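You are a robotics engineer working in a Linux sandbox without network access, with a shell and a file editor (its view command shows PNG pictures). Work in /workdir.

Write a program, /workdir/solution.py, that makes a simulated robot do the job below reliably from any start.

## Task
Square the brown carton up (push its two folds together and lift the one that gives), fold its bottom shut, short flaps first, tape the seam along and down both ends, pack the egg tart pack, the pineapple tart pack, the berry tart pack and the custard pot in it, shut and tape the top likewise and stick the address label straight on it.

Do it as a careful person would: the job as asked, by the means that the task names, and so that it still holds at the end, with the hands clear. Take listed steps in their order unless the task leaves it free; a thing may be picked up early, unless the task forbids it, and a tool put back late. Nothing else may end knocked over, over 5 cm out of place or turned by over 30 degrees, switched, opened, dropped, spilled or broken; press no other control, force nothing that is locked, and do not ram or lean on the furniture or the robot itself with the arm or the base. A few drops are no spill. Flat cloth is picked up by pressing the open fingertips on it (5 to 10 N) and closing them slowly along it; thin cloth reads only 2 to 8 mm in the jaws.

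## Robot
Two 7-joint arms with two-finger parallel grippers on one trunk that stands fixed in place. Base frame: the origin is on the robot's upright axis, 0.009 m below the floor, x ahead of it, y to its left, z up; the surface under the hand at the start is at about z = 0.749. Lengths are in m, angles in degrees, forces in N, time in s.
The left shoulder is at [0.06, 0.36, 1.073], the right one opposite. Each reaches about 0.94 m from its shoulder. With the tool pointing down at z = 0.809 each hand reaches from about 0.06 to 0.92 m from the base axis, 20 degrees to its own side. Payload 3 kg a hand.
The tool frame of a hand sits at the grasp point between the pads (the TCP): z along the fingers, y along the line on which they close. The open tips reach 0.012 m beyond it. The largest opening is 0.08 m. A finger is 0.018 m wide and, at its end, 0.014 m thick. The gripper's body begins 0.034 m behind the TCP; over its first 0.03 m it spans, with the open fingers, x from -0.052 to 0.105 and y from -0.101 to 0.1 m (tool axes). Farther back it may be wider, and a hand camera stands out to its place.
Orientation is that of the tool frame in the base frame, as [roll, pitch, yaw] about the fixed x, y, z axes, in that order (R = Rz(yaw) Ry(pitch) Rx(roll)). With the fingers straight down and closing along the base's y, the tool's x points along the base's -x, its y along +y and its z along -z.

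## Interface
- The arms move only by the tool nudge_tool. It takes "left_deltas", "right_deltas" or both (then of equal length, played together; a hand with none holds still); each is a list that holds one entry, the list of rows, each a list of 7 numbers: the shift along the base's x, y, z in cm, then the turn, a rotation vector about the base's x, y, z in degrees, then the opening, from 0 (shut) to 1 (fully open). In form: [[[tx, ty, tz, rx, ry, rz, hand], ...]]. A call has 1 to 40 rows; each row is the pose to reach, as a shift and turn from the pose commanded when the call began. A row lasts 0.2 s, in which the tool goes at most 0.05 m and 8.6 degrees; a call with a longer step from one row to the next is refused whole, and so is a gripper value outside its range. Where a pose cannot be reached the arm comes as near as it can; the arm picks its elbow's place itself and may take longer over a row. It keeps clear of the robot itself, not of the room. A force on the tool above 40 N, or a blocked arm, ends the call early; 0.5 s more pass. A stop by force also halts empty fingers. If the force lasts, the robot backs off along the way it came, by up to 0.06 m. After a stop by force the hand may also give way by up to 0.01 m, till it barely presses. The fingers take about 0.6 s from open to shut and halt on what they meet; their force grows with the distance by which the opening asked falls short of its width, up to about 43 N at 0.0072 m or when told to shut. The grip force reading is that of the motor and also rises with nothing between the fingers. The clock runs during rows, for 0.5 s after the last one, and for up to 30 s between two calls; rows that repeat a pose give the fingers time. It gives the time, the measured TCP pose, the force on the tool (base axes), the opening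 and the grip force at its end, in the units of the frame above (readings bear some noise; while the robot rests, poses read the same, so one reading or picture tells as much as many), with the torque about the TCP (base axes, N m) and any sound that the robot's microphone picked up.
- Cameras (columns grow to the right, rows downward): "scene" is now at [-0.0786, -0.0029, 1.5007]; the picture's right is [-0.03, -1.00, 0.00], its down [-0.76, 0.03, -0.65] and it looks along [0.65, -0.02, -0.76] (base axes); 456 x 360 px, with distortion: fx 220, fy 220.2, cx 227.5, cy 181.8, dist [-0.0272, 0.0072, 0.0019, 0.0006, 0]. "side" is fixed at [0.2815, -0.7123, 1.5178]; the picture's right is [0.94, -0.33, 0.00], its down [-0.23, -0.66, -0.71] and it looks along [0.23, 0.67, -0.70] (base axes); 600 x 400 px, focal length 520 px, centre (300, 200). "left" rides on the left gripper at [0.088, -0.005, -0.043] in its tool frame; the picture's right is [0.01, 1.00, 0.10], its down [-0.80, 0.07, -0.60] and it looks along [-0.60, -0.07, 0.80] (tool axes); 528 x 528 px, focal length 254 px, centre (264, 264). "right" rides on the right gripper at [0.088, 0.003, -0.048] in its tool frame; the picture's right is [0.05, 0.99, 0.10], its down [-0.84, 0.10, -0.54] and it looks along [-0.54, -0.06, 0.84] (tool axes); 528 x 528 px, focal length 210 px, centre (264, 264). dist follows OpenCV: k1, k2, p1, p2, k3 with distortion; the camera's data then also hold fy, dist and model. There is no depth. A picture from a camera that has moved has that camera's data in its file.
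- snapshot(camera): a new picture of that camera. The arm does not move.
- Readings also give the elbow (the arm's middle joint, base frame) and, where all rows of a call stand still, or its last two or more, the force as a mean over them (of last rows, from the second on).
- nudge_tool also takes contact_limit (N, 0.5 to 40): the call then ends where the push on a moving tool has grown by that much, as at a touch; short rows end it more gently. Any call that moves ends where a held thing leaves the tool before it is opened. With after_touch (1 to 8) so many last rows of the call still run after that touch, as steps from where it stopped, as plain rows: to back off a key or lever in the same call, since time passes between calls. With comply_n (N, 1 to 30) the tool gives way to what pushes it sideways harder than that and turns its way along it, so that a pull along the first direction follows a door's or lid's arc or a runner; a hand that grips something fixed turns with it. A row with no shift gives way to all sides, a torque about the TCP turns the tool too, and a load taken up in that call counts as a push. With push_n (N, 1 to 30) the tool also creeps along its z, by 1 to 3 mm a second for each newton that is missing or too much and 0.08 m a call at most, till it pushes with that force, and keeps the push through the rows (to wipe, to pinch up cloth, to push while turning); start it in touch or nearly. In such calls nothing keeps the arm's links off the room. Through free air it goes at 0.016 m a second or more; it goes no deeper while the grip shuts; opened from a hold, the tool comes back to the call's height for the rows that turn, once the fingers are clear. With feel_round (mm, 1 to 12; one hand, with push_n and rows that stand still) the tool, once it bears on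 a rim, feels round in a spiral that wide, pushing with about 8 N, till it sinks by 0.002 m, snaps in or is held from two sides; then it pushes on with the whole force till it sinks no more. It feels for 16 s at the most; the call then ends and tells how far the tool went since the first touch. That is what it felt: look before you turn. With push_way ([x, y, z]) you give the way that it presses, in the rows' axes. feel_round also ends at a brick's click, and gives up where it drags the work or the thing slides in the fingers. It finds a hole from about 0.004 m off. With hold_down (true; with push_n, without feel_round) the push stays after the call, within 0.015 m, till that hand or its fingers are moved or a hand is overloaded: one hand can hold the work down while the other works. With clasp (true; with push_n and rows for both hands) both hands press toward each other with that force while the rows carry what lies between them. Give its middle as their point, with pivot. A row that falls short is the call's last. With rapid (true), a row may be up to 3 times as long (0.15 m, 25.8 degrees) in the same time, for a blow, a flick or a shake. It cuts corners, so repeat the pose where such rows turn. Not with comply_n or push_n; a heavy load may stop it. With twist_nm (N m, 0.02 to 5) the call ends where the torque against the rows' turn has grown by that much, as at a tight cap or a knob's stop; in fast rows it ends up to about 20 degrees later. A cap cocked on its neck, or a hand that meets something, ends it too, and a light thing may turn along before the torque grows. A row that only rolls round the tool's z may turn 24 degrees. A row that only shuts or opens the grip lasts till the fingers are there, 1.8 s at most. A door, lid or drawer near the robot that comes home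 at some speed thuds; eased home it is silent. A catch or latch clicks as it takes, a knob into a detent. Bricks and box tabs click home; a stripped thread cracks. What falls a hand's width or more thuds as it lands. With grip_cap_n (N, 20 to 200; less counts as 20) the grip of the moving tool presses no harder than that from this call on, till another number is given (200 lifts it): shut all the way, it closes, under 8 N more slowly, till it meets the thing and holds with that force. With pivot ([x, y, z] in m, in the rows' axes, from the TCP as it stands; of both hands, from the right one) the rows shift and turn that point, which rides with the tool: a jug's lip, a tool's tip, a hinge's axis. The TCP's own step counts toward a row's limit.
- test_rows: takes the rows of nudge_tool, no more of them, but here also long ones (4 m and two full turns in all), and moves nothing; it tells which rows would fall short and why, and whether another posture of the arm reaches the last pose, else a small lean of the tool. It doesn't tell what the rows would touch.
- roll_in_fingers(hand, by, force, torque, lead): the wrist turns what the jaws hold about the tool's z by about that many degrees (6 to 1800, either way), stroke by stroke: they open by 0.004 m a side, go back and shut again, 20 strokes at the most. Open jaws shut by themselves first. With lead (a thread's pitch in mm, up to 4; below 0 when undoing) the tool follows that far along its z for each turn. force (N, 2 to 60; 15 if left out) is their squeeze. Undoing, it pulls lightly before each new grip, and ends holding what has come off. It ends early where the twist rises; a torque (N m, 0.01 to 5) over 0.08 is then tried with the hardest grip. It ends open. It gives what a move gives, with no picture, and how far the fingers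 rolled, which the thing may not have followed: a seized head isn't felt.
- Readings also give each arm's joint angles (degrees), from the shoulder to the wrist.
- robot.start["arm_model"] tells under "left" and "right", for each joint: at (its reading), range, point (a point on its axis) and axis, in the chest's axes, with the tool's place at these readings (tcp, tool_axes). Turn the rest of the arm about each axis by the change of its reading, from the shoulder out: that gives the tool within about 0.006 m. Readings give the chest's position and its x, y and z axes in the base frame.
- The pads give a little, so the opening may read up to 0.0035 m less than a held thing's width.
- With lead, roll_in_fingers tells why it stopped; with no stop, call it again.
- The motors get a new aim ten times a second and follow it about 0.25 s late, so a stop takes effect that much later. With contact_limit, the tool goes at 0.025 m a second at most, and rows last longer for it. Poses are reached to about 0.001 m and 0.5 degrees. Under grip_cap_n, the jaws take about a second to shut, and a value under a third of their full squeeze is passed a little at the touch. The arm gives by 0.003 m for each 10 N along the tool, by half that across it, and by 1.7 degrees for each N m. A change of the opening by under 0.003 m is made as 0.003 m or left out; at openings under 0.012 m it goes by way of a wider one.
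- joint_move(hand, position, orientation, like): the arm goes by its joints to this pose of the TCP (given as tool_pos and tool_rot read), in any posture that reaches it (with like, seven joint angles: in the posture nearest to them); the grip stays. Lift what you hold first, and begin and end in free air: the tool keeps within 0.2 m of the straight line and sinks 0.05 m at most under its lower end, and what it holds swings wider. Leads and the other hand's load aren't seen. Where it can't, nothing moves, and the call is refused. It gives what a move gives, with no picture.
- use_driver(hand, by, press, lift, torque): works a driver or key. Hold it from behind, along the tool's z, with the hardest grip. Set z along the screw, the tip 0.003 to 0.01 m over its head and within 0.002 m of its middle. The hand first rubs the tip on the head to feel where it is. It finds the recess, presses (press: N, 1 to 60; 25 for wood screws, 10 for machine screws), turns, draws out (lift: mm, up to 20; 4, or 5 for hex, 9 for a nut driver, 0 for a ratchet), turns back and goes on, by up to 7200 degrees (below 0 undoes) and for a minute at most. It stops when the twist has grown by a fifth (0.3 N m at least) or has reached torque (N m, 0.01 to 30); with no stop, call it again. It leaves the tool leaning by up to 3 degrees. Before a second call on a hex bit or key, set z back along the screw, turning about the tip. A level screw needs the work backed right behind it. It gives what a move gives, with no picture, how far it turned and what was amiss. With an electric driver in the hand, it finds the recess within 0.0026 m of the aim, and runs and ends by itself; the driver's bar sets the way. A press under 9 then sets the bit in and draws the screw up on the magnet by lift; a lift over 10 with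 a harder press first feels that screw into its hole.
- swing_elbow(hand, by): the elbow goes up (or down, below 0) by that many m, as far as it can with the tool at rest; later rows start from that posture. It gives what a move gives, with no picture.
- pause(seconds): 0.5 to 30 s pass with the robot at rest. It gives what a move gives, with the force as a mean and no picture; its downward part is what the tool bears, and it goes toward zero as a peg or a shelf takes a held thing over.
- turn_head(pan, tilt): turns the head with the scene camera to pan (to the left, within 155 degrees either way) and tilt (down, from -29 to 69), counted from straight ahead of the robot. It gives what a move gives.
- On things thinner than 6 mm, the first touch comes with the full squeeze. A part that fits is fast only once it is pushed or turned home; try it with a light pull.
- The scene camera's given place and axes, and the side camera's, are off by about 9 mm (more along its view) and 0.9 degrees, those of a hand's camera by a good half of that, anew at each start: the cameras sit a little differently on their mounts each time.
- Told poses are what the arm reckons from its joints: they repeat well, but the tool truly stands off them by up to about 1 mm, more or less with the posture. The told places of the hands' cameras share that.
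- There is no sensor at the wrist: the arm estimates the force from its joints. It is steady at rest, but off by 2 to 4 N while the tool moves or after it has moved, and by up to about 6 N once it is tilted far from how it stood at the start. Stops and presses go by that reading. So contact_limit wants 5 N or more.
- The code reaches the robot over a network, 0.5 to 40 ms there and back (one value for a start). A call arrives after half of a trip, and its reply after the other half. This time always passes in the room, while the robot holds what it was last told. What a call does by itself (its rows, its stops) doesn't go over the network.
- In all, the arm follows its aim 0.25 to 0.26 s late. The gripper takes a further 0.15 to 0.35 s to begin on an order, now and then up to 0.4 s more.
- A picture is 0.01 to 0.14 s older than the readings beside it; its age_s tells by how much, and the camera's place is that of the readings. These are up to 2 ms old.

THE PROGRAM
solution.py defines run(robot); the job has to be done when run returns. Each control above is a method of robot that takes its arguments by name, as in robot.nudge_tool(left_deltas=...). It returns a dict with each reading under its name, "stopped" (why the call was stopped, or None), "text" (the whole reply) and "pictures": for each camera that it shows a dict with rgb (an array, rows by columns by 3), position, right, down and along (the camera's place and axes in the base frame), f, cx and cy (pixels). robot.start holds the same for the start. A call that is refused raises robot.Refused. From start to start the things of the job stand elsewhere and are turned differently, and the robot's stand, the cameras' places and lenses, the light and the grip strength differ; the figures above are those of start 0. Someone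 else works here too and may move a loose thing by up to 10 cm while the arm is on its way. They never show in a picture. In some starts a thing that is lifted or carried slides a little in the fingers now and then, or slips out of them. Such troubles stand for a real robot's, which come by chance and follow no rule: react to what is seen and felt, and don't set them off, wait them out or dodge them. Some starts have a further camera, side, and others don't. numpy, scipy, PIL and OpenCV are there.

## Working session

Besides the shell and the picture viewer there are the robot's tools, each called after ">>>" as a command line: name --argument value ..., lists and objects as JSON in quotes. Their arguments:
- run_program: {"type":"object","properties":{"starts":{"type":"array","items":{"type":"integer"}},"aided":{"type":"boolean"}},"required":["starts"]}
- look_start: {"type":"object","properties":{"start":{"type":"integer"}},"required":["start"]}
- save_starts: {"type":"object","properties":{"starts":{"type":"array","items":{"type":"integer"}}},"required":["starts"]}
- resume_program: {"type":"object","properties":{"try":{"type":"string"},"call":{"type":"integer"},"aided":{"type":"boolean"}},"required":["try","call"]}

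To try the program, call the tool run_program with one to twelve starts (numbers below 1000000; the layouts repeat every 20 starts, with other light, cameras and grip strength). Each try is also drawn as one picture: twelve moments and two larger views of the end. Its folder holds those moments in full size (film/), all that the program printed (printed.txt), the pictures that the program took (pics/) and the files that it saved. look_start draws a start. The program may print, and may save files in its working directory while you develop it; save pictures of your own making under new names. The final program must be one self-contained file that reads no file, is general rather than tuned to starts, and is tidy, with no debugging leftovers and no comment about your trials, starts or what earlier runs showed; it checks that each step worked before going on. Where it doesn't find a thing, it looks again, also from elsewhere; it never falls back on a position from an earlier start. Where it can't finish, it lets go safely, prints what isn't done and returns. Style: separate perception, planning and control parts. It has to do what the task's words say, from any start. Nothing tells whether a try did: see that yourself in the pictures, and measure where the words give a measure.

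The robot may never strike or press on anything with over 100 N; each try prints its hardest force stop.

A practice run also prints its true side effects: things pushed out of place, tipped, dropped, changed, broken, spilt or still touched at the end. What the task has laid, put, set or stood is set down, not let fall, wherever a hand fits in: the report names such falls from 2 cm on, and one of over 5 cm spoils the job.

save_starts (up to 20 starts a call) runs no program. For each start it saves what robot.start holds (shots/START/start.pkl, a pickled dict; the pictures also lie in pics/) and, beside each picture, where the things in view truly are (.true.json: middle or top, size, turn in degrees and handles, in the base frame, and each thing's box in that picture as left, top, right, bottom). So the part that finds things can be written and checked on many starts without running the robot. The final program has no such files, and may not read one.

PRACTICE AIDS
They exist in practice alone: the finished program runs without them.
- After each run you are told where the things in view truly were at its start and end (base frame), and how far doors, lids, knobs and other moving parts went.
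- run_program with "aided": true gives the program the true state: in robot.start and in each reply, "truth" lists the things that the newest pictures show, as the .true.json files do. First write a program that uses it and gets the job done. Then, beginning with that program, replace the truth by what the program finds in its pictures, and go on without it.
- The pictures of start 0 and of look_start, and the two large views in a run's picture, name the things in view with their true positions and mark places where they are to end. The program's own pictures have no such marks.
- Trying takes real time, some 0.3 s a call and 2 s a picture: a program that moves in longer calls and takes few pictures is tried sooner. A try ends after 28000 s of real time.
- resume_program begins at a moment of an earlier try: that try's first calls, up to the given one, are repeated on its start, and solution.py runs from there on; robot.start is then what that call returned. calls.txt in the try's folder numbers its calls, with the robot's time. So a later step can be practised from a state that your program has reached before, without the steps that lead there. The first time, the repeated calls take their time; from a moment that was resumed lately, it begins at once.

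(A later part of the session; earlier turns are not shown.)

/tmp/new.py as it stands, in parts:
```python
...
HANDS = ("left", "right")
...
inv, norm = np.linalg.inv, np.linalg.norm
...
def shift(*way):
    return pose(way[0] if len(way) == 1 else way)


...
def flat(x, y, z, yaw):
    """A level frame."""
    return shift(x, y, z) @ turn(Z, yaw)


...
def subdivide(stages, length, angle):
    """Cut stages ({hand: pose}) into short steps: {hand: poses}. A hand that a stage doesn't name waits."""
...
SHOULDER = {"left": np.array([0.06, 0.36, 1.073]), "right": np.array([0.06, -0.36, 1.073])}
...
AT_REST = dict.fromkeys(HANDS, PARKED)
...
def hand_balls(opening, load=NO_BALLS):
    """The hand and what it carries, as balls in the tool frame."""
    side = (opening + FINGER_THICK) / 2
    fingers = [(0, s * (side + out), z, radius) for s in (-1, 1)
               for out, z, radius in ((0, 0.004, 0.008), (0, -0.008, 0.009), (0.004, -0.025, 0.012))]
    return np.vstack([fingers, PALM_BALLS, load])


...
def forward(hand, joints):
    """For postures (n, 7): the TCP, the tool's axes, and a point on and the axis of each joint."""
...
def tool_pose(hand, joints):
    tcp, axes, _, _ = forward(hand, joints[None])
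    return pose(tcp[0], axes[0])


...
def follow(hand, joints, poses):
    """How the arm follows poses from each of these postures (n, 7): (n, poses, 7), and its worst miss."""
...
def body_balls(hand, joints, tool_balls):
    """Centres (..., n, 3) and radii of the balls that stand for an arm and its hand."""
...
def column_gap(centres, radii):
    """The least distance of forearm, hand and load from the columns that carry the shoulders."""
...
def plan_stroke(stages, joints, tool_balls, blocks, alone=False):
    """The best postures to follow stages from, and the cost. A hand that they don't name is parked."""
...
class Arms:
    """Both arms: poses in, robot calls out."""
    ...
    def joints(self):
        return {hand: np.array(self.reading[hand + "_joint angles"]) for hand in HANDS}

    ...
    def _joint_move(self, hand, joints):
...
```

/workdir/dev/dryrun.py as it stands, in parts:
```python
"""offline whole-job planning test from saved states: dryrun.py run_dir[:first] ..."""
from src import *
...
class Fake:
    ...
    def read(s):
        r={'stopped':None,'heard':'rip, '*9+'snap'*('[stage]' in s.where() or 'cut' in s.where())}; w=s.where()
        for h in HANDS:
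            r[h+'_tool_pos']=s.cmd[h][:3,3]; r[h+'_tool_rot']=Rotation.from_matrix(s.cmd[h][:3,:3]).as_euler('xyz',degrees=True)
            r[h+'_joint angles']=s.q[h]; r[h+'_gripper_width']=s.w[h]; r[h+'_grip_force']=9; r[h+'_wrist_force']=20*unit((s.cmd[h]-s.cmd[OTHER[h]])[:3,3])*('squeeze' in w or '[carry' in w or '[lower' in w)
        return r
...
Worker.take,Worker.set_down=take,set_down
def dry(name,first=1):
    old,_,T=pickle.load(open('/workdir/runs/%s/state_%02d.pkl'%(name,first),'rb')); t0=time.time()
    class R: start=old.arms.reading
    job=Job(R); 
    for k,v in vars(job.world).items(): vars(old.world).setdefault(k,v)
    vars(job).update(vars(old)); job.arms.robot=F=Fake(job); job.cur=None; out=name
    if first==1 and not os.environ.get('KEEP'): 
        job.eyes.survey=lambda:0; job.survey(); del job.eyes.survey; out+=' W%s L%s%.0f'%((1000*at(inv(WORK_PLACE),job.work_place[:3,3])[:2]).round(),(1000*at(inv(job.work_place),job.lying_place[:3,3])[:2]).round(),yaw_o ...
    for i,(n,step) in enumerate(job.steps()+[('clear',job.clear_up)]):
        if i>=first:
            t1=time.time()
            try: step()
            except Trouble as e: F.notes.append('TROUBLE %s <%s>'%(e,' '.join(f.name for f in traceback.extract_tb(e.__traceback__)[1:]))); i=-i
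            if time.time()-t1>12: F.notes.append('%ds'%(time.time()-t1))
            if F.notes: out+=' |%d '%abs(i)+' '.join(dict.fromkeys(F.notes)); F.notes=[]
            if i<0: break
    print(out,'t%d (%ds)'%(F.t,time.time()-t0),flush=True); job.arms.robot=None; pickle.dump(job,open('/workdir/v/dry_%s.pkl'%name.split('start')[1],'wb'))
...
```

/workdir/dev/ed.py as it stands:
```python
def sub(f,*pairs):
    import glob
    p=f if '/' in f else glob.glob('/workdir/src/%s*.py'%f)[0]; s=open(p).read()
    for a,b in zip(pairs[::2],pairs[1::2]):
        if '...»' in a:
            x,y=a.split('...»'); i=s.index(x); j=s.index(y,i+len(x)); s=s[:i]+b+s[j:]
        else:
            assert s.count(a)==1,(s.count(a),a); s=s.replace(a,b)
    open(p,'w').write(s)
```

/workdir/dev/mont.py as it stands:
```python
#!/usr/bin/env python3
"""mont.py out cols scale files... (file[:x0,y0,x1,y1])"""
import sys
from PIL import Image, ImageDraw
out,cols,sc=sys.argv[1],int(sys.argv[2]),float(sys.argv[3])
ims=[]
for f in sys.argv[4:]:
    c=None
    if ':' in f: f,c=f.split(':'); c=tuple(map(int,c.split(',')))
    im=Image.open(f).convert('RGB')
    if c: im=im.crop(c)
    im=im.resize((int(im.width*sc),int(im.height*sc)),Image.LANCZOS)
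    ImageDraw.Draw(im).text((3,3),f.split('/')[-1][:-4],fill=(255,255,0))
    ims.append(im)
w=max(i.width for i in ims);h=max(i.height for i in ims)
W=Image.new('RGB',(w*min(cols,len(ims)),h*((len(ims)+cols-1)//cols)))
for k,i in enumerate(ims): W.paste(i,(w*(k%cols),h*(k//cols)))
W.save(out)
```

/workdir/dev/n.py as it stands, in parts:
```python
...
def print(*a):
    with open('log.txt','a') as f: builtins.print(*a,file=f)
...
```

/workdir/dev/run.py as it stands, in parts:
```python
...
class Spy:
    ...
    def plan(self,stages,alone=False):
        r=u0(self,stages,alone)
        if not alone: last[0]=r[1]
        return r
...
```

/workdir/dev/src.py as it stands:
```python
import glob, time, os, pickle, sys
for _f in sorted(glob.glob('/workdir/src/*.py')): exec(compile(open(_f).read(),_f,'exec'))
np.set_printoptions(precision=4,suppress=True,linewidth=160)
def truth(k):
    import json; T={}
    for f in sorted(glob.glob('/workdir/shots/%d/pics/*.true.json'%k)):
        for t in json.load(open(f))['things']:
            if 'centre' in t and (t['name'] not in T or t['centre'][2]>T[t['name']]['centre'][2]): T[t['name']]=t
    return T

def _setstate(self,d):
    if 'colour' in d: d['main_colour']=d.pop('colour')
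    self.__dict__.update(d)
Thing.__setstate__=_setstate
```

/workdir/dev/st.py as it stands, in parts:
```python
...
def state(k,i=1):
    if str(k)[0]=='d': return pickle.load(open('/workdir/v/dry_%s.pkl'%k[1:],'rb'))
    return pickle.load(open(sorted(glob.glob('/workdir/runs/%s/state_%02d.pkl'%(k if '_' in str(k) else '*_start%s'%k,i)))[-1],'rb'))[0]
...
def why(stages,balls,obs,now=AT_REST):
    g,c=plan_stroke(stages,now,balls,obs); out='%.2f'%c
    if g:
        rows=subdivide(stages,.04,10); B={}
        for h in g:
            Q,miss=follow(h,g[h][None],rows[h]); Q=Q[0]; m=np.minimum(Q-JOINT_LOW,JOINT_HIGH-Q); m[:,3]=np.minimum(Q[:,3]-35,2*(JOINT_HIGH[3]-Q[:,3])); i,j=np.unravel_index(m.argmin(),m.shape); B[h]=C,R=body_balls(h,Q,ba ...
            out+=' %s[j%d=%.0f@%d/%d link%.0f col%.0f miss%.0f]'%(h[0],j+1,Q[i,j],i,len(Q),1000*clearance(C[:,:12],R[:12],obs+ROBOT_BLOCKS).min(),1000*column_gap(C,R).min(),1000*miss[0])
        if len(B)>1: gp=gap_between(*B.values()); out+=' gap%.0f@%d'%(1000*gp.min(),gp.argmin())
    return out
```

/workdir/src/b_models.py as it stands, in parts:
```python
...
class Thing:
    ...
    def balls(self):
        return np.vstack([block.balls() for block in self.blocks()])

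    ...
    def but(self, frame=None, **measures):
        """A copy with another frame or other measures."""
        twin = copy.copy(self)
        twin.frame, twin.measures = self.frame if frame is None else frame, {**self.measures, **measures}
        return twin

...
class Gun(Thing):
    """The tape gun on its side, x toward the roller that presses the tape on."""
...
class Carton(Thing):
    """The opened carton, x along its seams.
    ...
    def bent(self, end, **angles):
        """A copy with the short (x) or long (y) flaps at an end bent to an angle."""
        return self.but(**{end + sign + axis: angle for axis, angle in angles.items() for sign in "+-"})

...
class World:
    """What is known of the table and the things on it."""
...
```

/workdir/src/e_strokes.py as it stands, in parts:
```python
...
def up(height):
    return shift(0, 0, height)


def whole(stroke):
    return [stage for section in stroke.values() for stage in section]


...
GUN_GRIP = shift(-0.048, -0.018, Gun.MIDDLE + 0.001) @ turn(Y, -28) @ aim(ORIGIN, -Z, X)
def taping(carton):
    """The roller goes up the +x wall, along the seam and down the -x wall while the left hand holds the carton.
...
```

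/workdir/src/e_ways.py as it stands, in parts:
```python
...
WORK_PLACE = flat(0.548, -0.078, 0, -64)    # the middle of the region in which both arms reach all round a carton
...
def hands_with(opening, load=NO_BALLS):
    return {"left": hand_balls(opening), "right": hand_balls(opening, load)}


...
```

```bash
cd /workdir; cp bak/final_101.py solution.py; python3 dev/mont.py v/a.png 3 1 runs/102_start70018/x_scene.png runs/102_start70018/x_left.png runs/102_start70018/x_right.png; sed -n 1,141p src/d_planning.py; sed -n 243,256p src/d_planning.py
```

```text
# ======================================================================================
# Planning: the arms' kinematics, clearance, postures and routes
# ======================================================================================

JOINT_LOW = np.array([-164, -99, -164, 6, -164, -33, -209.0])
JOINT_HIGH = np.array([164, 99, 164, 174, 164, 179, 119.0])
MIRROR = {"left": -1, "right": 1}
SHOULDER = {"left": np.array([0.06, 0.36, 1.073]), "right": np.array([0.06, -0.36, 1.073])}
UPPER_ARM, FOREARM, ELBOW_OFFSET, WRIST_OFFSET, TOOL_LENGTH = 0.316, 0.384, 0.0825, 0.088, 0.207
LINKS = np.array([(0, 0, 0), (0, 0, 0), (0, 0, UPPER_ARM), (ELBOW_OFFSET, 0, 0), (-ELBOW_OFFSET, 0, FOREARM),
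                  (0, 0, 0), (-WRIST_OFFSET, 0, 0)])
PARKED = np.array([-35, -38, 0, 135, 0, 83, -10.0])
AT_REST = dict.fromkeys(HANDS, PARKED)
WIDEST = 0.08          # the largest opening
TIP = 0.012            # the fingertips beyond the TCP
FINGER_HALF = 0.009    # half a finger's width, along the tool's x
FINGER_THICK = 0.014   # along the tool's y
PALM_BALLS = np.array([(0, y, z, 0.023) for y in (-0.08, -0.055, -0.028, 0, 0.028, 0.055, 0.08) for z in (-0.058, -0.088)]
                      + [(0.088, 0, -0.061, 0.021), (0.088, 0, -0.09, 0.018), (0.07, 0, -0.125, 0.03),
                         (-0.036, 0, -0.06, 0.017), (-0.036, 0, -0.09, 0.017), (0, 0.065, -0.125, 0.028)])
ARM_RADII = np.array([0.065, 0.062, 0.062, 0.062, 0.06, 0.06, 0.055, 0.036, 0.036, 0.058, 0.055, 0.05, 0.05, 0.05, 0.048])
ARM_LINKS = 12         # so many of the arm's balls lie behind the wrist
ROBOT_BLOCKS = [Block(pose(), (-0.3, -0.5, 0), (0.2, 0.5, 0.75)), Block(pose(), (-0.22, -0.1, 0), (-0.02, 0.1, 1.6))]


def hand_balls(opening, load=NO_BALLS):
    """The hand and what it carries, as balls in the tool frame."""
    side = (opening + FINGER_THICK) / 2
    fingers = [(0, s * (side + out), z, radius) for s in (-1, 1)
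               for out, z, radius in ((0, 0.004, 0.008), (0, -0.008, 0.009), (0.004, -0.025, 0.012))]
    return np.vstack([fingers, PALM_BALLS, load])


def hand_blocks(tool, opening):
    """The hand as its own camera sees it."""
    fingers = [Block(tool, (-0.013, s * (opening / 2 - 0.004), back), (0.013, s * (opening / 2 + thick), front))
               for s in (-1, 1) for thick, back, front in ((0.02, -0.02, 0.016), (0.034, -0.04, -0.012))]
    return fingers + [Block(tool, (-0.025, -0.1, -0.06), (0.025, 0.1, -0.032))]


def clearance(centres, radii, blocks):
    """The least distance between balls (..., n, 3) and blocks."""
    return np.min([(block.distance(centres) - radii).min(-1) for block in blocks], axis=0)


def path_clearance(poses, balls, blocks):
    """The same for balls that ride with the tool through some poses."""
    return clearance(np.array([at(frame, balls[:, :3]) for frame in poses]), balls[:, 3], blocks).min()


def spin(axis, angles):
    """Rotation matrices about a coordinate axis; angles in radians."""
    i, j = (axis + 1) % 3, (axis + 2) % 3
    matrices = np.zeros(angles.shape + (3, 3))
    matrices[..., axis, axis] = 1
    matrices[..., i, i] = matrices[..., j, j] = np.cos(angles)
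    matrices[..., j, i], matrices[..., i, j] = np.sin(angles), -np.sin(angles)
    return matrices


def forward(hand, joints):
    """For postures (n, 7): the TCP, the tool's axes, and a point on and the axis of each joint."""
    angles, mirror = np.radians(joints), MIRROR[hand]
    point, axes = np.tile(SHOULDER[hand], (len(joints), 1)), np.tile(np.eye(3), (len(joints), 1, 1))
    points, hinges = [], []
    for j, link in enumerate(LINKS):
        point = point + axes @ link
        points.append(point)
        hinges.append(axes[:, :, 1] if j % 2 else mirror * axes[:, :, 2])
        axes = axes @ (spin(1, angles[:, j]) if j % 2 else spin(2, mirror * angles[:, j]))
    return point + TOOL_LENGTH * axes[:, :, 2], axes, np.stack(points, 1), np.stack(hinges, 1)


def tool_pose(hand, joints):
    tcp, axes, _, _ = forward(hand, joints[None])
    return pose(tcp[0], axes[0])


def postures(hand, target, step=3.0):
    """All postures that reach a pose, one family member for each step of the last joint."""
    mirror = MIRROR[hand]
    q7 = np.radians(np.arange(JOINT_LOW[6], JOINT_HIGH[6], step))
    axes6 = target[:3, :3] @ spin(2, -mirror * q7)
    wrist = at(target, 0, 0, -TOOL_LENGTH) + WRIST_OFFSET * axes6[:, :, 0] - SHOULDER[hand]
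    upper, fore = math.hypot(ELBOW_OFFSET, UPPER_ARM), math.hypot(ELBOW_OFFSET, FOREARM)
    found = []
    with np.errstate(invalid="ignore"):
        q4 = (math.atan2(ELBOW_OFFSET, UPPER_ARM) + math.atan2(ELBOW_OFFSET, FOREARM)
              + np.arccos(((wrist ** 2).sum(1) - upper ** 2 - fore ** 2) / (2 * upper * fore)))
        wrist4 = spin(1, -q4) @ (LINKS[2] + LINKS[3]) + LINKS[4]
        wrist6 = np.einsum("nij,ni->nj", axes6, wrist)
        roll = np.arcsin(-wrist6[:, 1] / wrist4[:, 0])
        for q5, s in itertools.product((roll, np.pi - roll), (1, -1)):
            q6 = np.arctan2(wrist4[:, 0] * np.cos(q5), wrist4[:, 2]) - np.arctan2(wrist6[:, 0], wrist6[:, 2])
            axes3 = axes6 @ spin(1, -q6) @ spin(2, -q5) @ spin(1, -q4)
            q1, q3 = np.arctan2(s * axes3[:, 1, 2], s * axes3[:, 0, 2]), np.arctan2(s * axes3[:, 2, 1], -s * axes3[:, 2, 0])
            found.append(np.column_stack([mirror * q1, s * np.arccos(axes3[:, 2, 2]), mirror * q3, q4, mirror * q5, q6, q7]))
        middle = (JOINT_LOW + JOINT_HIGH) / 2
        joints = wrap(np.degrees(np.vstack(found)) - middle) + middle
        return joints[((joints > JOINT_LOW) & (joints < JOINT_HIGH)).all(1) & (abs(joints[:, 2]) < 110)]


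def follow(hand, joints, poses):
    """How the arm follows poses from each of these postures (n, 7): (n, poses, 7), and its worst miss."""
    track, miss = [], np.zeros(len(joints))
    for target in poses:
        for _ in range(3):
            tcp, axes, points, hinges = forward(hand, joints)
            error = np.hstack([target[:3, 3] - tcp, 0.15 * np.cross(axes.transpose(0, 2, 1), target[:3, :3].T).sum(1)])
            jacobian = np.concatenate([np.cross(hinges, tcp[:, None] - points), 0.3 * hinges], 2)
            gain = np.linalg.solve(jacobian.transpose(0, 2, 1) @ jacobian + 1e-4 * np.eye(6), error[..., None])
            joints = joints + np.degrees((jacobian @ gain)[..., 0])
        miss = np.maximum(miss, norm(error, axis=1))
        track.append(joints)
    return np.stack(track, 1), miss


def body_balls(hand, joints, tool_balls):
    """Centres (..., n, 3) and radii of the balls that stand for an arm and its hand."""
    tcp, axes, points, hinges = forward(hand, joints.reshape(-1, 7))
    shoulder, elbow, wrist = points[:, 0], points[:, 3], points[:, 4]
    upper, fore, elbow_axis, wrist_axis = MIRROR[hand] * hinges[:, 2], MIRROR[hand] * hinges[:, 4], hinges[:, 3], hinges[:, 5]
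    arm = [shoulder + 0.12 * upper, shoulder + 0.22 * upper, elbow + 0.045 * elbow_axis, elbow - 0.045 * elbow_axis]
    arm += [wrist - back * fore - out * wrist_axis for back, out in
            ((0.3, 0), (0.23, 0), (0.18, 0.04), (0.12, 0.08), (0.07, 0.09), (0, 0.072), (0, 0.02), (0, 0))]
    arm += [tcp - back * axes[:, :, 2] for back in (0.242, 0.192, 0.142)]
    centres = np.concatenate([np.stack(arm, 1), tcp[:, None] + tool_balls[:, :3] @ axes.transpose(0, 2, 1)], 1)
    return centres.reshape(joints.shape[:-1] + (-1, 3)), np.concatenate([ARM_RADII, tool_balls[:, 3]])


def gap_between(first, second):
    """The least distance between two sets of body balls."""
    (a, a_radii), (b, b_radii) = first, second
    square = (a ** 2).sum(-1)[..., :, None] + (b ** 2).sum(-1)[..., None, :] - 2 * a @ np.swapaxes(b, -1, -2)
    return (np.sqrt(np.maximum(square, 0)) - a_radii[:, None] - b_radii).min((-1, -2))


def column_gap(centres, radii):
    """The least distance of forearm, hand and load from the columns that carry the shoulders."""
    centres, radii = centres[..., 6:, :], radii[6:]
    gaps = []
            return list(nodes[way[1:]])


def short_legs(hand, start, goal):
    """Split a straight joint move into legs on which the tool keeps close to a straight line."""
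    tcp = forward(hand, np.linspace(start, goal, 11))[0]
    stray = norm(tcp - np.linspace(tcp[0], tcp[-1], 11), axis=1).max()
    if stray < 0.1 and tcp[:, 2].min() > min(tcp[0, 2], tcp[-1, 2]) - 0.02 and abs(goal - start).max() < 110:
        return [goal]
    middle = (start + goal) / 2
    return short_legs(hand, start, middle) + short_legs(hand, middle, goal)
```

```bash
cd /workdir/dev; cat > t_.py <<'EOF'
from st import *
World.doubtful=[]
q={'left':np.array([0.8, 40.3, 47.7, 95.9, -26.8, 53.9, -52.3]),'right':np.array([16.7, 34.3, 66.9, 121.5, -112.1, 96.4, 62.1])}
gun=Gun().but(inv(GUN_GRIP)).balls(); B=hands_with(.022,gun); B0=hands_with(.022)
def pair(q,B):
    (a,ra),(b,rb)=[body_balls(h,q[h],B[h]) for h in HANDS]; d=norm(a[:,None]-b,axis=2)-ra[:,None]-rb; i,j=np.unravel_index(d.argmin(),d.shape); return round(1000*d.min()),int(i),int(j)
print('actual',pair(q,B),pair(q,B0))
W=state('079_start38').world
for nm,f in [('70018',flat(.508,-.084,W.height,-63))]+[((x,y),up(W.height)@WORK_PLACE@shift(x/1000,y/1000,0)) for x,y in ((-15,-40),(0,-60),(15,-40),(15,-20),(0,0),(15,0))]:
  for tip in (-180,-360):
    c=Carton().but(f,tip=tip).bent('bottom',x=90,y=90); st=whole(taping(c)); obs=W.fixed if nm=='70018' else W.fixed[:1]
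    g,cost=plan_stroke(st,AT_REST,hands_with(.03,gun),obs); rows=subdivide(st,.04,10); Q={h:follow(h,g[h][None],rows[h])[0][0] for h in HANDS}
    P=[pair({h:Q[h][i] for h in HANDS},B)+(i,) for i in range(len(Q['left']))]; P0=[pair({h:Q[h][i] for h in HANDS},B0)+(i,) for i in range(len(Q['left']))]
    print(nm,tip,why(st,hands_with(.03,gun),obs),min(P),min(P0),Q['left'][min(P0)[3]].round()[:3],Q['right'][min(P0)[3]].round()[:3])
EOF
python3 t_.py
```

```text
actual (64, 3, 9) (64, 3, 9)
70018 -180 0.68 l[j6=15@3/73 link134 col193 miss1] r[j2=82@11/73 link139 col20 miss0] gap18@50 (18, 3, 9, 50) (18, 3, 9, 50) [18. 33. 26.] [ 5. 32. 77.]
70018 -360 0.69 l[j2=67@53/73 link183 col150 miss0] r[j5=-145@10/73 link141 col20 miss0] gap7@48 (7, 9, 71, 48) (14, 8, 21, 68) [-11.  67.  67.] [-14.  46.  83.]
(-15, -40) -180 0.82 l[j6=14@3/73 link101 col187 miss0] r[j2=79@11/73 link143 col13 miss0] gap18@68 (18, 8, 21, 68) (18, 8, 21, 68) [ 1. 40. 47.] [-23.  27.  93.]
(-15, -40) -360 0.83 l[j2=65@61/73 link213 col149 miss0] r[j5=-146@10/73 link144 col13 miss0] gap8@48 (8, 9, 71, 48) (13, 8, 21, 68) [-11.  65.  66.] [-13.  48.  83.]
(0, -60) -180 0.63 l[j6=15@3/73 link136 col194 miss1] r[j2=86@11/73 link128 col30 miss0] gap16@50 (16, 3, 9, 49) (16, 3, 9, 49) [22. 33. 24.] [-4. 28. 84.]
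(0, -60) -360 0.59 l[j2=68@54/73 link212 col153 miss0] r[j5=-146@10/73 link129 col30 miss0] gap6@48 (6, 9, 71, 48) (16, 8, 21, 68) [-9. 68. 69.] [-16.  41.  85.]
(15, -40) -180 0.54 l[j4=74@44/73 link124 col196 miss0] r[j2=83@11/73 link151 col43 miss0] gap12@48 (12, 6, 21, 48) (12, 6, 21, 48) [10. 42. 39.] [-18.  30.  92.]
(15, -40) -360 0.52 l[j2=67@51/73 link213 col171 miss0] r[j5=-145@10/73 link152 col43 miss0] gap10@68 (10, 8, 21, 68) (10, 8, 21, 68) [-5. 67. 64.] [-18.  42.  84.]
(15, -20) -180 0.58 l[j4=70@44/73 link136 col205 miss0] r[j2=79@11/73 link170 col43 miss0] gap6@48 (6, 6, 21, 48) (6, 6, 21, 48) [13. 41. 34.] [-15.  29.  87.]
(15, -20) -360 0.56 l[j4=72@44/73 link217 col177 miss0] r[j5=-145@10/73 link171 col43 miss0] gap10@68 (10, 8, 21, 68) (10, 8, 21, 68) [-1. 61. 55.] [-17.  46.  82.]
(0, 0) -180 0.58 l[j4=70@44/73 link210 col186 miss0] r[j2=77@11/73 link184 col31 miss0] gap7@48 (7, 6, 21, 48) (7, 6, 21, 48) [-2. 49. 53.] [-9. 34. 83.]
(0, 0) -360 0.58 l[j4=74@44/73 link219 col175 miss0] r[j5=-145@10/73 link179 col31 miss0] gap11@68 (11, 8, 21, 68) (11, 8, 21, 68) [-3. 59. 54.] [-14.  51.  81.]
(15, 0) -180 0.63 l[j4=65@44/73 link234 col189 miss0] r[j2=74@11/73 link188 col46 miss0] gap3@48 (3, 7, 21, 48) (3, 7, 21, 48) [-1. 53. 55.] [-11.  29.  83.]
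(15, 0) -360 0.54 l[j4=69@44/73 link225 col187 miss0] r[j5=-144@10/73 link181 col46 miss0] gap18@68 (18, 8, 21, 68) (18, 8, 21, 68) [ 5. 55. 44.] [-17.  49.  81.]
```

View /workdir/v/a.png

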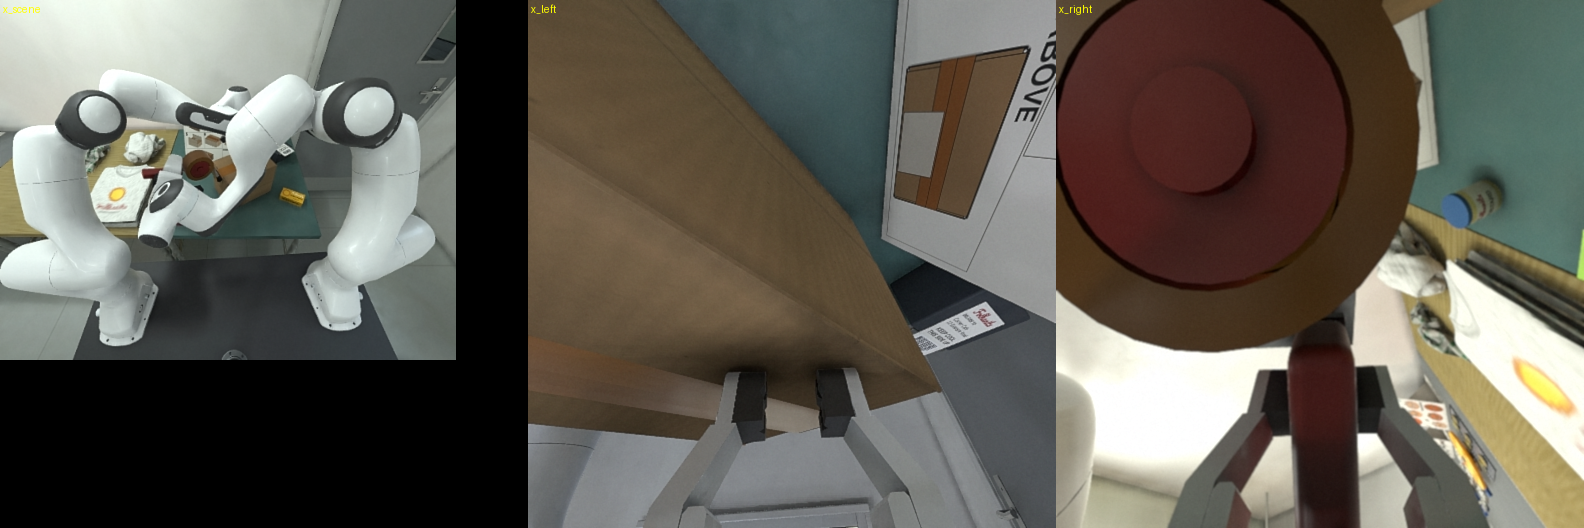

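```bash
cd /workdir/dev; cat > t_.py <<'EOF'
from st import *
q={'left':np.array([0.8, 40.3, 47.7, 95.9, -26.8, 53.9, -52.3]),'right':np.array([16.7, 34.3, 66.9, 121.5, -112.1, 96.4, 62.1])}
for h in HANDS:
    C,R=body_balls(h,q[h],hand_balls(.022)); print(h,tool_pose(h,q[h])[:3,3].round(3),column_gap(C,R)); print(np.column_stack([C,R])[:15].round(3).tolist())
C,R=body_balls('right',q['right'],hand_balls(.022)); w=C-SHOULDER['left']; w[:,2]=np.maximum(w[:,2],0); print((1000*(norm(w,axis=1)-R-.11)).round()[6:16])
EOF
python3 t_.py; grep -l "out of reach" ../runs/0[6-9]*/log.txt | tail -20; grep -h "would meet" ../runs/0[6-9]*/log.txt | cut -c1-260 | tail
```

```text
left [ 0.572 -0.096  0.943] 0.2992811023691747
[[0.138, 0.359, 1.165, 0.065], [0.202, 0.358, 1.241, 0.062], [0.332, 0.325, 1.257, 0.062], [0.28, 0.266, 1.3, 0.062], [0.4, 0.226, 1.294, 0.06], [0.43, 0.174, 1.258, 0.06], [0.419, 0.115, 1.237, 0.055], [0.412, 0.048, 1.21, 0.036], [0.425, 0.006, 1.186, 0.036], [0.47, -0.036, 1.148, 0.058], [0.513, -0.007, 1.143, 0.055], [0.53, 0.004, 1.141, 0.05], [0.581, -0.064, 1.183, 0.05], [0.579, -0.071, 1.134, 0.05], [0.577, -0.077, 1.084, 0.048]]
right [0.373 0.18  1.031] 0.03768826940078822
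[[0.125, -0.341, 1.172, 0.065], [0.179, -0.324, 1.255, 0.062], [0.197, -0.221, 1.339, 0.062], [0.272, -0.236, 1.292, 0.062], [0.254, -0.112, 1.312, 0.06], [0.237, -0.06, 1.269, 0.06], [0.23, 0.003, 1.268, 0.055], [0.221, 0.075, 1.26, 0.036], [0.21, 0.118, 1.236, 0.036], [0.191, 0.159, 1.18, 0.058], [0.184, 0.125, 1.141, 0.055], [0.181, 0.111, 1.126, 0.05], [0.135, 0.177, 1.076, 0.05], [0.184, 0.178, 1.067, 0.05], [0.233, 0.178, 1.057, 0.048]]
[275. 231. 182.  94. 110. 122.  38.  60.  93. 252.]
../runs/069_start20/log.txt
../runs/069_start21/log.txt
../runs/069_start22/log.txt
../runs/069_start24/log.txt
../runs/069_start25/log.txt
../runs/079_start36/log.txt
../runs/082_start56/log.txt
  .112 views = eyes.locate(world.carton) L[0, 0, 1] w60.0  !{'left hand out of reach, appr': 'row 1 (row 1: the arm would meet the other arm; short by 0.024 m and 2.0 degrees)'}
  .114 views = eyes.locate(world.carton) L[0, 0, 1] w60.0  !{'left hand out of reach, appr': 'row 1 (row 1: the arm would meet the other arm; short by 0.025 m and 2.0 degrees)'}
  .80 eyes.locate(thing) L[0, 18, 0] w79.7  !{'left hand out of reach, appr': 'row 4 (row 4: the arm would meet the other arm; short by 0.02 m and 0.0 degrees)'}
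  .89 eyes.locate(thing) L[1, 12, -1] w79.7  !{'left hand out of reach, appr': 'row 4 (row 4: the arm would meet the other arm; short by 0.009 m and 0.0 degrees)'}
  .118 feel_way([near]) R[0, -1, -3] w22.0g25  !{'right hand out of reach, app': "row 3 (row 3: the arm would meet the robot's body; short by 0.004 m and 0.0 degrees)"}
  .138 feel_way([near]) R[0, 0, -2] w22.0g25  !{'right hand out of reach, app': "row 2 (row 2: the arm would meet the robot's body; short by 0.004 m and 0.0 degrees)"}
  .157 feel_way([near]) R[0, -2, -2] w22.0g25  !{'right hand out of reach, app': "row 2 (row 2: the arm would meet the robot's body; short by 0.004 m and 0.0 degrees)"}
  .548 eyes.locate(thing) L[0, 1, 1] w80.0 ktf-51 !{'left hand out of reach, appr': 'row 2 (row 2: the arm would meet the other arm; short by 0.004 m and 1.0 degrees)'}
  .569 eyes.check_loose_things() L[1, 0, -1] w80.0 ktf-51 !{'left hand out of reach, appr': 'row 2 (row 2: the arm would meet the other arm; short by 0.003 m and 1.0 degrees)'}
  .590 eyes.check_loose_things() L[1, 0, 1] w80.0 ktf-51 !{'left hand out of reach, appr': 'row 2 (row 2: the arm would meet the other arm; short by 0.004 m and 1.0 degrees)'}
```

```bash
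cd /workdir/dev; cat > t_.py <<'EOF'
from st import *
World.doubtful=[]
gun=Gun().but(inv(GUN_GRIP)).balls(); B=hands_with(.022,gun)
def sh(ql,qr):
    _,_,P,H=forward('left',ql); C,R=body_balls('right',qr,B['right'])
    return 1000*min((norm(C-(P[:,0]+s*.09*H[:,1])[:,None],axis=2)-R-.08).min() for s in (-1,1))
print('actual',sh(np.array([[0.8, 40.3, 47.7, 95.9, -26.8, 53.9, -52.3]]),np.array([[16.7, 34.3, 66.9, 121.5, -112.1, 96.4, 62.1]])))
W=state('079_start38').world
for nm,f in [('70018',flat(.508,-.084,W.height,-63)),('70018b',flat(.507,-.084,W.height,-64))]+[((x,y),up(W.height)@WORK_PLACE@shift(x/1000,y/1000,0)) for x,y in ((-15,-40),(0,-60),(15,-40),(15,-20),(0,0),(15,0))]:
  for tip in (-180,-360):
    c=Carton().but(f,tip=tip).bent('bottom',x=90,y=90); st=whole(taping(c)); obs=W.fixed if isinstance(nm,str) else W.fixed[:1]
    g,cost=plan_stroke(st,AT_REST,hands_with(.03,gun),obs); rows=subdivide(st,.04,10); Q={h:follow(h,g[h][None],rows[h])[0][0] for h in HANDS}
    print(nm,tip,why(st,hands_with(.03,gun),obs),'shoulder %.0f'%sh(Q['left'],Q['right']),Q['left'][-5].round()[:3])
EOF
python3 t_.py | sed 's/l\[.*miss[0-9]\] gap/gap/'; cat > e_.py <<'EOF'
from ed import sub
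sub('d_','ARM_RADII = np.array([0.065, 0.062, 0.062, 0.062, 0.06, 0.06, 0.055, 0.036, 0.036, 0.058, 0.055, 0.05, 0.05, 0.05, 0.048])',
'''ARM_RADII = np.array([0.08, 0.08, 0.065, 0.062, 0.062, 0.062, 0.06, 0.06, 0.055, 0.036, 0.036, 0.058, 0.055, 0.05,
                      0.05, 0.05, 0.048])''','ARM_LINKS = 12','ARM_LINKS = 14',
'''    arm = [shoulder + 0.12 * upper,''','''    arm = [shoulder + 0.09 * hinges[:, 1], shoulder - 0.09 * hinges[:, 1]]
    arm += [shoulder + 0.12 * upper,''','centres[..., 6:, :], radii[6:]','centres[..., 8:, :], radii[8:]')
sub('f_','body[:9]','body[:11]')
EOF
python3 e_.py; grep -n "ARM_LINKS\|ARM_RADII" ../src/*.py | cut -c1-110; echo; python3 t_.py
```

```text
actual -9.791479295211722
70018 -180 0.68 gap18@50 shoulder 0 [18. 33. 26.]
70018 -360 0.69 gap7@48 shoulder -7 [-11.  67.  67.]
70018b -180 0.78 gap7@68 shoulder -34 [-15.  66.  77.]
70018b -360 0.77 gap7@48 shoulder -7 [-12.  68.  69.]
(-15, -40) -180 0.82 gap18@68 shoulder -24 [ 1. 40. 47.]
(-15, -40) -360 0.83 gap8@48 shoulder -9 [-11.  65.  66.]
(0, -60) -180 0.63 gap16@50 shoulder 10 [22. 33. 24.]
(0, -60) -360 0.59 gap6@48 shoulder -5 [-9. 68. 69.]
(15, -40) -180 0.54 gap12@48 shoulder 13 [10. 42. 39.]
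(15, -40) -360 0.52 gap10@68 shoulder 22 [-5. 67. 64.]
(15, -20) -180 0.58 gap6@48 shoulder 25 [13. 41. 34.]
(15, -20) -360 0.56 gap10@68 shoulder 36 [-1. 61. 55.]
(0, 0) -180 0.58 gap7@48 shoulder 2 [-2. 49. 53.]
(0, 0) -360 0.58 gap11@68 shoulder 29 [-3. 59. 54.]
(15, 0) -180 0.63 gap3@48 shoulder 16 [-1. 53. 55.]
(15, 0) -360 0.54 gap18@68 shoulder 50 [ 5. 55. 44.]
../src/d_planning.py:21:ARM_RADII = np.array([0.08, 0.08, 0.065, 0.062, 0.062, 0.062, 0.06, 0.06, 0.055, 0.036
../src/d_planning.py:23:ARM_LINKS = 14         # so many of the arm's balls lie behind the wrist
../src/d_planning.py:130:    return centres.reshape(joints.shape[:-1] + (-1, 3)), np.concatenate([ARM_RADII, t
../src/d_planning.py:167:    links = clearance(centres[..., :ARM_LINKS, :], radii[:ARM_LINKS], blocks + ROBOT_

actual -9.791479295211722
70018 -180 0.79 l[j6=15@3/73 link102 col193 miss1] r[j2=82@11/73 link102 col20 miss0] gap0@55 shoulder 0 [18. 33. 26.]
70018 -360 0.78 l[j6=2@3/73 link103 col164 miss0] r[j5=-145@10/73 link102 col20 miss0] gap18@55 shoulder 18 [ 9. 44. 36.]
70018b -180 0.83 l[j4=83@44/73 link102 col195 miss1] r[j2=79@11/73 link102 col16 miss0] gap2@49 shoulder 8 [24. 32. 19.]
70018b -360 0.84 l[j6=2@3/73 link103 col166 miss0] r[j5=-146@10/73 link102 col16 miss0] gap19@52 shoulder 19 [10. 44. 35.]
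(-15, -40) -180 0.99 l[j6=15@3/73 link102 col192 miss1] r[j2=79@11/73 link102 col13 miss0] gap-9@55 shoulder -9 [14. 34. 31.]
(-15, -40) -360 0.90 l[j6=2@3/73 link102 col166 miss0] r[j5=-146@10/73 link102 col13 miss0] gap19@52 shoulder 19 [12. 43. 33.]
(0, -60) -180 0.66 l[j6=15@3/73 link102 col194 miss1] r[j2=86@11/73 link102 col30 miss0] gap10@55 shoulder 10 [22. 33. 24.]
(0, -60) -360 0.71 l[j6=2@3/73 link103 col165 miss0] r[j5=-146@10/73 link102 col30 miss0] gap17@55 shoulder 17 [10. 46. 38.]
(15, -40) -180 0.54 l[j4=74@44/73 link103 col196 miss0] r[j2=83@11/73 link102 col43 miss0] gap12@48 shoulder 13 [10. 42. 39.]
(15, -40) -360 0.52 l[j2=67@51/73 link112 col171 miss0] r[j5=-145@10/73 link102 col43 miss0] gap10@68 shoulder 22 [-5. 67. 64.]
(15, -20) -180 0.58 l[j4=70@44/73 link102 col205 miss0] r[j2=79@11/73 link102 col43 miss0] gap6@48 shoulder 25 [13. 41. 34.]
(15, -20) -360 0.56 l[j4=72@44/73 link109 col177 miss0] r[j5=-145@10/73 link102 col43 miss0] gap10@68 shoulder 36 [-1. 61. 55.]
(0, 0) -180 0.61 l[j4=71@44/73 link105 col199 miss0] r[j2=77@11/73 link102 col31 miss0] gap5@48 shoulder 12 [ 5. 43. 41.]
(0, 0) -360 0.58 l[j4=74@44/73 link110 col175 miss0] r[j5=-145@10/73 link102 col31 miss0] gap11@68 shoulder 29 [-3. 59. 54.]
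(15, 0) -180 0.63 l[j4=65@44/73 link107 col189 miss0] r[j2=74@11/73 link102 col46 miss0] gap3@48 shoulder 16 [-1. 53. 55.]
(15, 0) -360 0.54 l[j4=69@44/73 link105 col187 miss0] r[j5=-144@10/73 link102 col46 miss0] gap18@68 shoulder 50 [ 5. 55. 44.]
```

```bash
cd /workdir/dev; cat > e_.py <<'EOF'
from ed import sub
sub('d_','np.array([0.08, 0.08, 0.065,','np.array([0.085, 0.085, 0.065,')
sub('f_','''    def _joint_move(self, hand, joints):
''','''    def _joint_move(self, hand, joints, halvings=3):
        """Where the robot refuses the move, it is made in parts, and at last in straight lines."""
''','if abs(joints - self.joints()[hand]).max() < 20:','if not halvings or abs(joints - self.joints()[hand]).max() < 20:',
'''(joints + self.joints()[hand]) / 2)
            return self._joint_move(hand, joints)''','''(joints + self.joints()[hand]) / 2, halvings - 1)
            return self._joint_move(hand, joints, halvings - 1)''')
EOF
python3 e_.py; sed -i 's/C\[:,:12\],R\[:12\]/C[:,:14],R[:14]/' st.py
python3 - <<'EOF'
import re
s=open('dryrun.py').read()
if 'COST' not in s:
    s=s.replace("def dry(name","u0_=Arms.plan\ndef plan(s,st,alone=False):\n    r=u0_(s,st,alone)\n    if not alone and r[1]>.75 and any(f.name=='reach' for f in traceback.extract_stack()[-3:]): s.robot.notes.append('COST%.2f'%r[1])\n    return r\nArms.plan=plan\ndef dry(name"); open('dryrun.py','w').write(s)
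EOF
timeout 570 ./dr 38 40 31 32 35 41 43 25 | sed 's/ [0-9]*s / /g; s/ t[0-9]* .*//'; python3 ck.py 101
```

```text
079_start38 W[  0. -60.] L[-15.  10.]-74 T0,-64 |1 >tap >egg COST0.81 |6 >tap TROUBLE no free way for the arm <tape set_down set_down reach travel>
080_start40 W[  0. -60.] L[ 0. 30.]-84 T25,-74 |1 >tap >egg COST0.82 |2 >pin |6 >tap TROUBLE no free way for the arm <tape set_down set_down reach travel>
072_start31 W[15. -0.] L[ 0. 30.]-74 T0,-74 |1 >tap >cus |6 >tap |7 >tap |16 >tap TROUBLE no free way for the arm <tape set_down set_down reach travel>
072_start32 W[15. -0.] L[ 0. 30.]-64 T0,-64 |2 >ber >cus |6 >tap |16 >tap TROUBLE no free way for the arm <tape set_down set_down reach travel>
072_start35 W[0. 0.] L[ 0. 30.]-74 T0,-74 |1 >tap |2 >egg |6 >tap |7 >tap |16 >tap TROUBLE no free way for the arm <tape set_down set_down reach travel>
080_start41 W[0. 0.] L[-15.  30.]-74 T0,-74 |1 >tap |6 >tap |16 >tap TROUBLE no free way for the arm <tape set_down set_down reach travel>
084_start43 W[0. 0.] L[ 0. 30.]-64 T0,-64 |1 >cus |3 >tap |6 >tap TROUBLE no free way for the arm <tape set_down set_down reach travel>
079_start25 W[ 15. -40.] L[ 0. 30.]-74 T0,-74 |1 >tap >egg |2 >tap COST0.88 |6 COST0.87 >tap COST0.88 |16 COST0.87 >tap COST0.88 TROUBLE no free way for the arm <tape set_down set_down reach travel>
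```

View /workdir/v/ck.png

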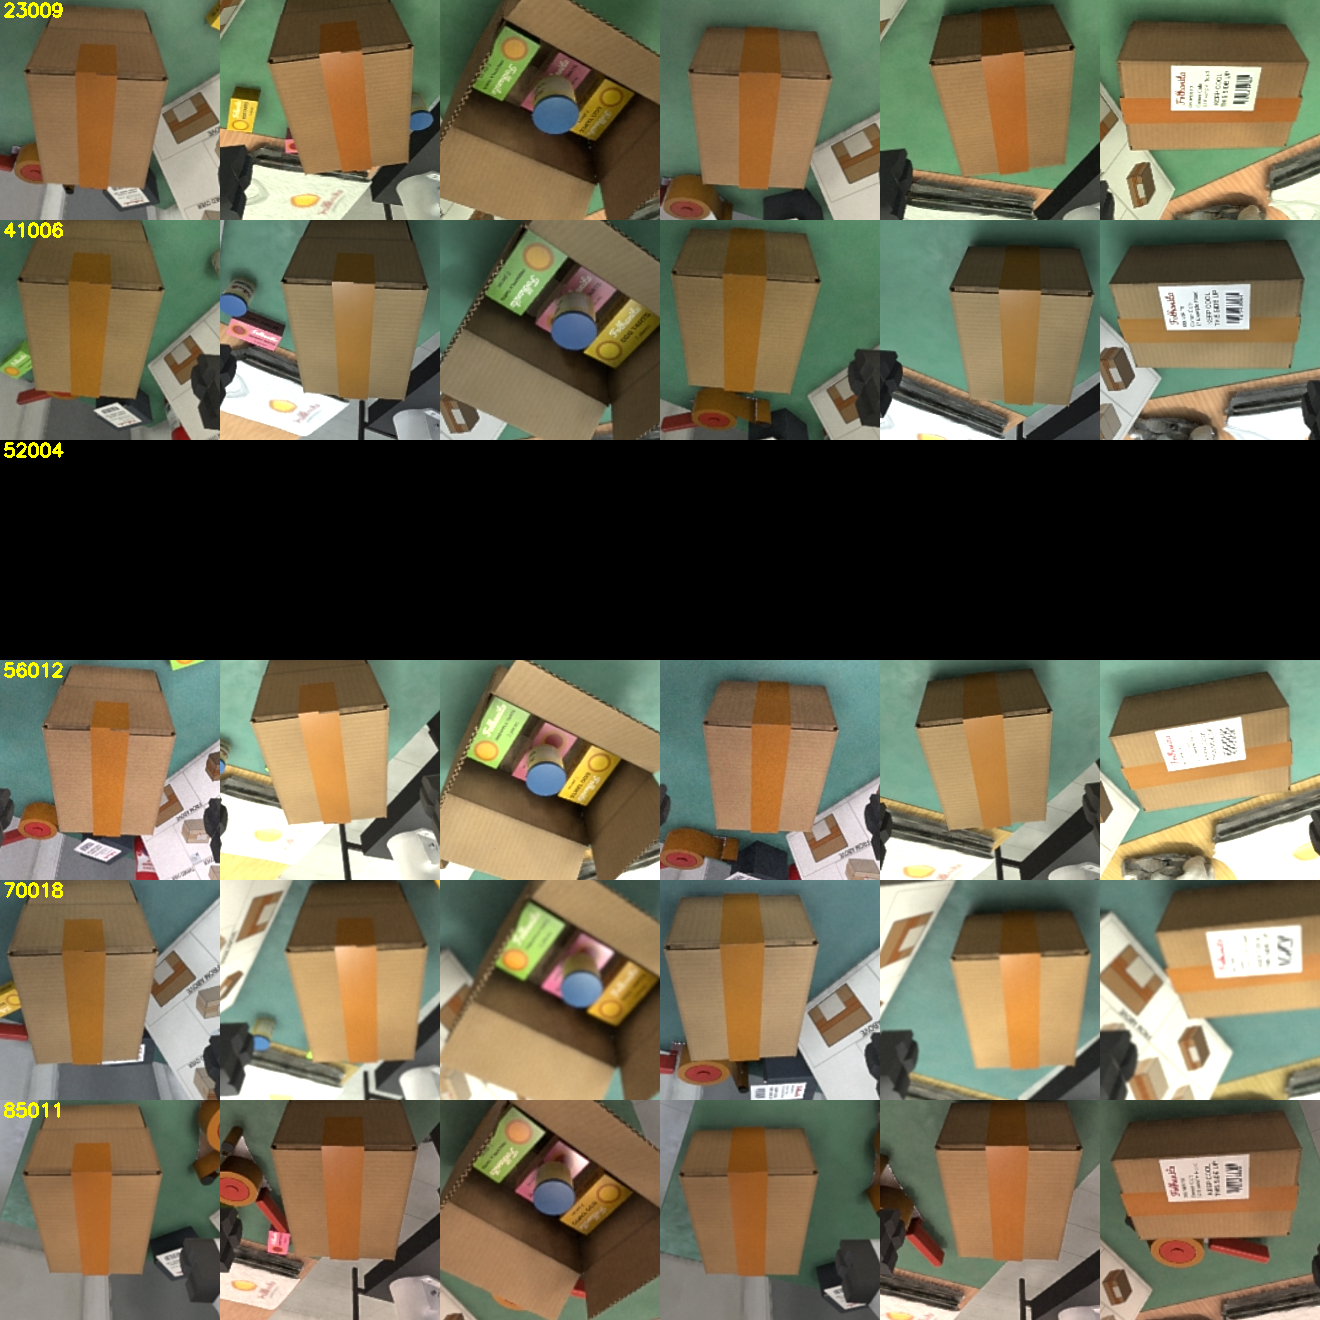

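```bash
cd /workdir/dev; cat > e_.py <<'EOF'
from ed import sub
sub('d_','''ARM_RADII = np.array([0.085, 0.085, 0.065, 0.062, 0.062, 0.062, 0.06, 0.06, 0.055, 0.036, 0.036, 0.058, 0.055, 0.05,
                      0.05, 0.05, 0.048])''','ARM_RADII = np.array([0.065, 0.062, 0.062, 0.062, 0.06, 0.06, 0.055, 0.036, 0.036, 0.058, 0.055, 0.05, 0.05, 0.05, 0.048])',
'ARM_LINKS = 14','ARM_LINKS = 12',
'''    arm = [shoulder + 0.09 * hinges[:, 1], shoulder - 0.09 * hinges[:, 1]]
    arm += [shoulder + 0.12 * upper,''','''    arm = [shoulder + 0.12 * upper,''','centres[..., 8:, :], radii[8:]','centres[..., 6:, :], radii[6:]',
'''def gap_between(first, second):''','''def body_with_shoulder(hand, joints, tool_balls):
    """The same with the housing of the second joint, which juts out on both sides of the column."""
    centres, radii = body_balls(hand, joints, tool_balls)
    jut = 0.09 * forward(hand, joints)[3][:, 1:2]
    return np.concatenate([centres, SHOULDER[hand] + jut, SHOULDER[hand] - jut], 1), np.append(radii, (0.085, 0.085))


def gap_between(first, second):''',
'costs[i], body_balls(hand, tracks[i]','costs[i], body_with_shoulder(hand, tracks[i]')
sub('f_','body[:11]','body[:9]')
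EOF
python3 e_.py; sed -i 's/C\[:,:14\],R\[:14\]/C[:,:12],R[:12]/' st.py; sed -i "s/,Q\['left'\]\[-5\].round()\[:3\])/,Q['left'][-5].round()[:3],'parking %.0f'%sh(np.linspace(Q['left'][-1],PARKED,12),Q['right'][-1:]))/" t_.py; python3 t_.py | sed 's/l\[.*miss[0-9]\] gap/gap/' | tail -12; timeout 520 ./dr 38 40 31 32 35 41 43 25 | sed 's/ [0-9]*s / /g; s/ t[0-9]* .*//'
```

```text
(-15, -40) -180 1.07 gap20@48 shoulder -9 [14. 34. 31.] parking 26
(-15, -40) -360 0.90 gap23@48 shoulder 19 [12. 43. 33.] parking 18
(0, -60) -180 0.71 gap16@50 shoulder 10 [22. 33. 24.] parking 42
(0, -60) -360 0.72 gap23@48 shoulder 25 [15. 43. 31.] parking 35
(15, -40) -180 0.58 gap12@48 shoulder 13 [10. 42. 39.] parking 54
(15, -40) -360 0.52 gap10@68 shoulder 22 [-5. 67. 64.] parking 48
(15, -20) -180 0.58 gap6@48 shoulder 25 [13. 41. 34.] parking 55
(15, -20) -360 0.56 gap10@68 shoulder 36 [-1. 61. 55.] parking 48
(0, 0) -180 0.61 gap5@48 shoulder 12 [ 5. 43. 41.] parking 42
(0, 0) -360 0.58 gap11@68 shoulder 29 [-3. 59. 54.] parking 35
(15, 0) -180 0.63 gap3@48 shoulder 16 [-1. 53. 55.] parking 56
(15, 0) -360 0.54 gap18@68 shoulder 50 [ 5. 55. 44.] parking 50
079_start38 W[  0. -60.] L[-15.  10.]-74 T0,-64 |1 >tap >egg COST0.81 |6 >tap |16 >tap |19 >tap
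080_start40 W[  0. -60.] L[ 0. 30.]-84 T25,-74 |1 >tap >egg COST0.82 |2 >pin |6 >tap |16 >tap |19 >tap
072_start31 W[15. -0.] L[ 0. 30.]-74 T0,-74 |1 >tap >cus |6 >tap |7 >tap |16 >tap |19 >tap
072_start32 W[15. -0.] L[ 0. 30.]-64 T0,-64 |2 >ber >cus |6 >tap |16 >tap
072_start35 W[0. 0.] L[ 0. 30.]-74 T0,-74 |1 >tap |2 >egg |6 >tap |7 >tap |16 >tap |19 >tap
080_start41 W[0. 0.] L[-15.  30.]-74 T0,-74 |1 >tap |6 >tap |16 >tap |19 >tap
084_start43 W[0. 0.] L[ 0. 30.]-64 T0,-64 |1 >cus |3 >tap |6 >tap |16 >tap |19 >tap
079_start25 W[ 15. -40.] L[ 0. 30.]-74 T0,-74 |1 >tap >egg |2 >tap COST0.88 |6 COST0.87 >tap COST0.88 |16 COST0.87 >tap COST0.88 |19 COST0.87 >tap
```

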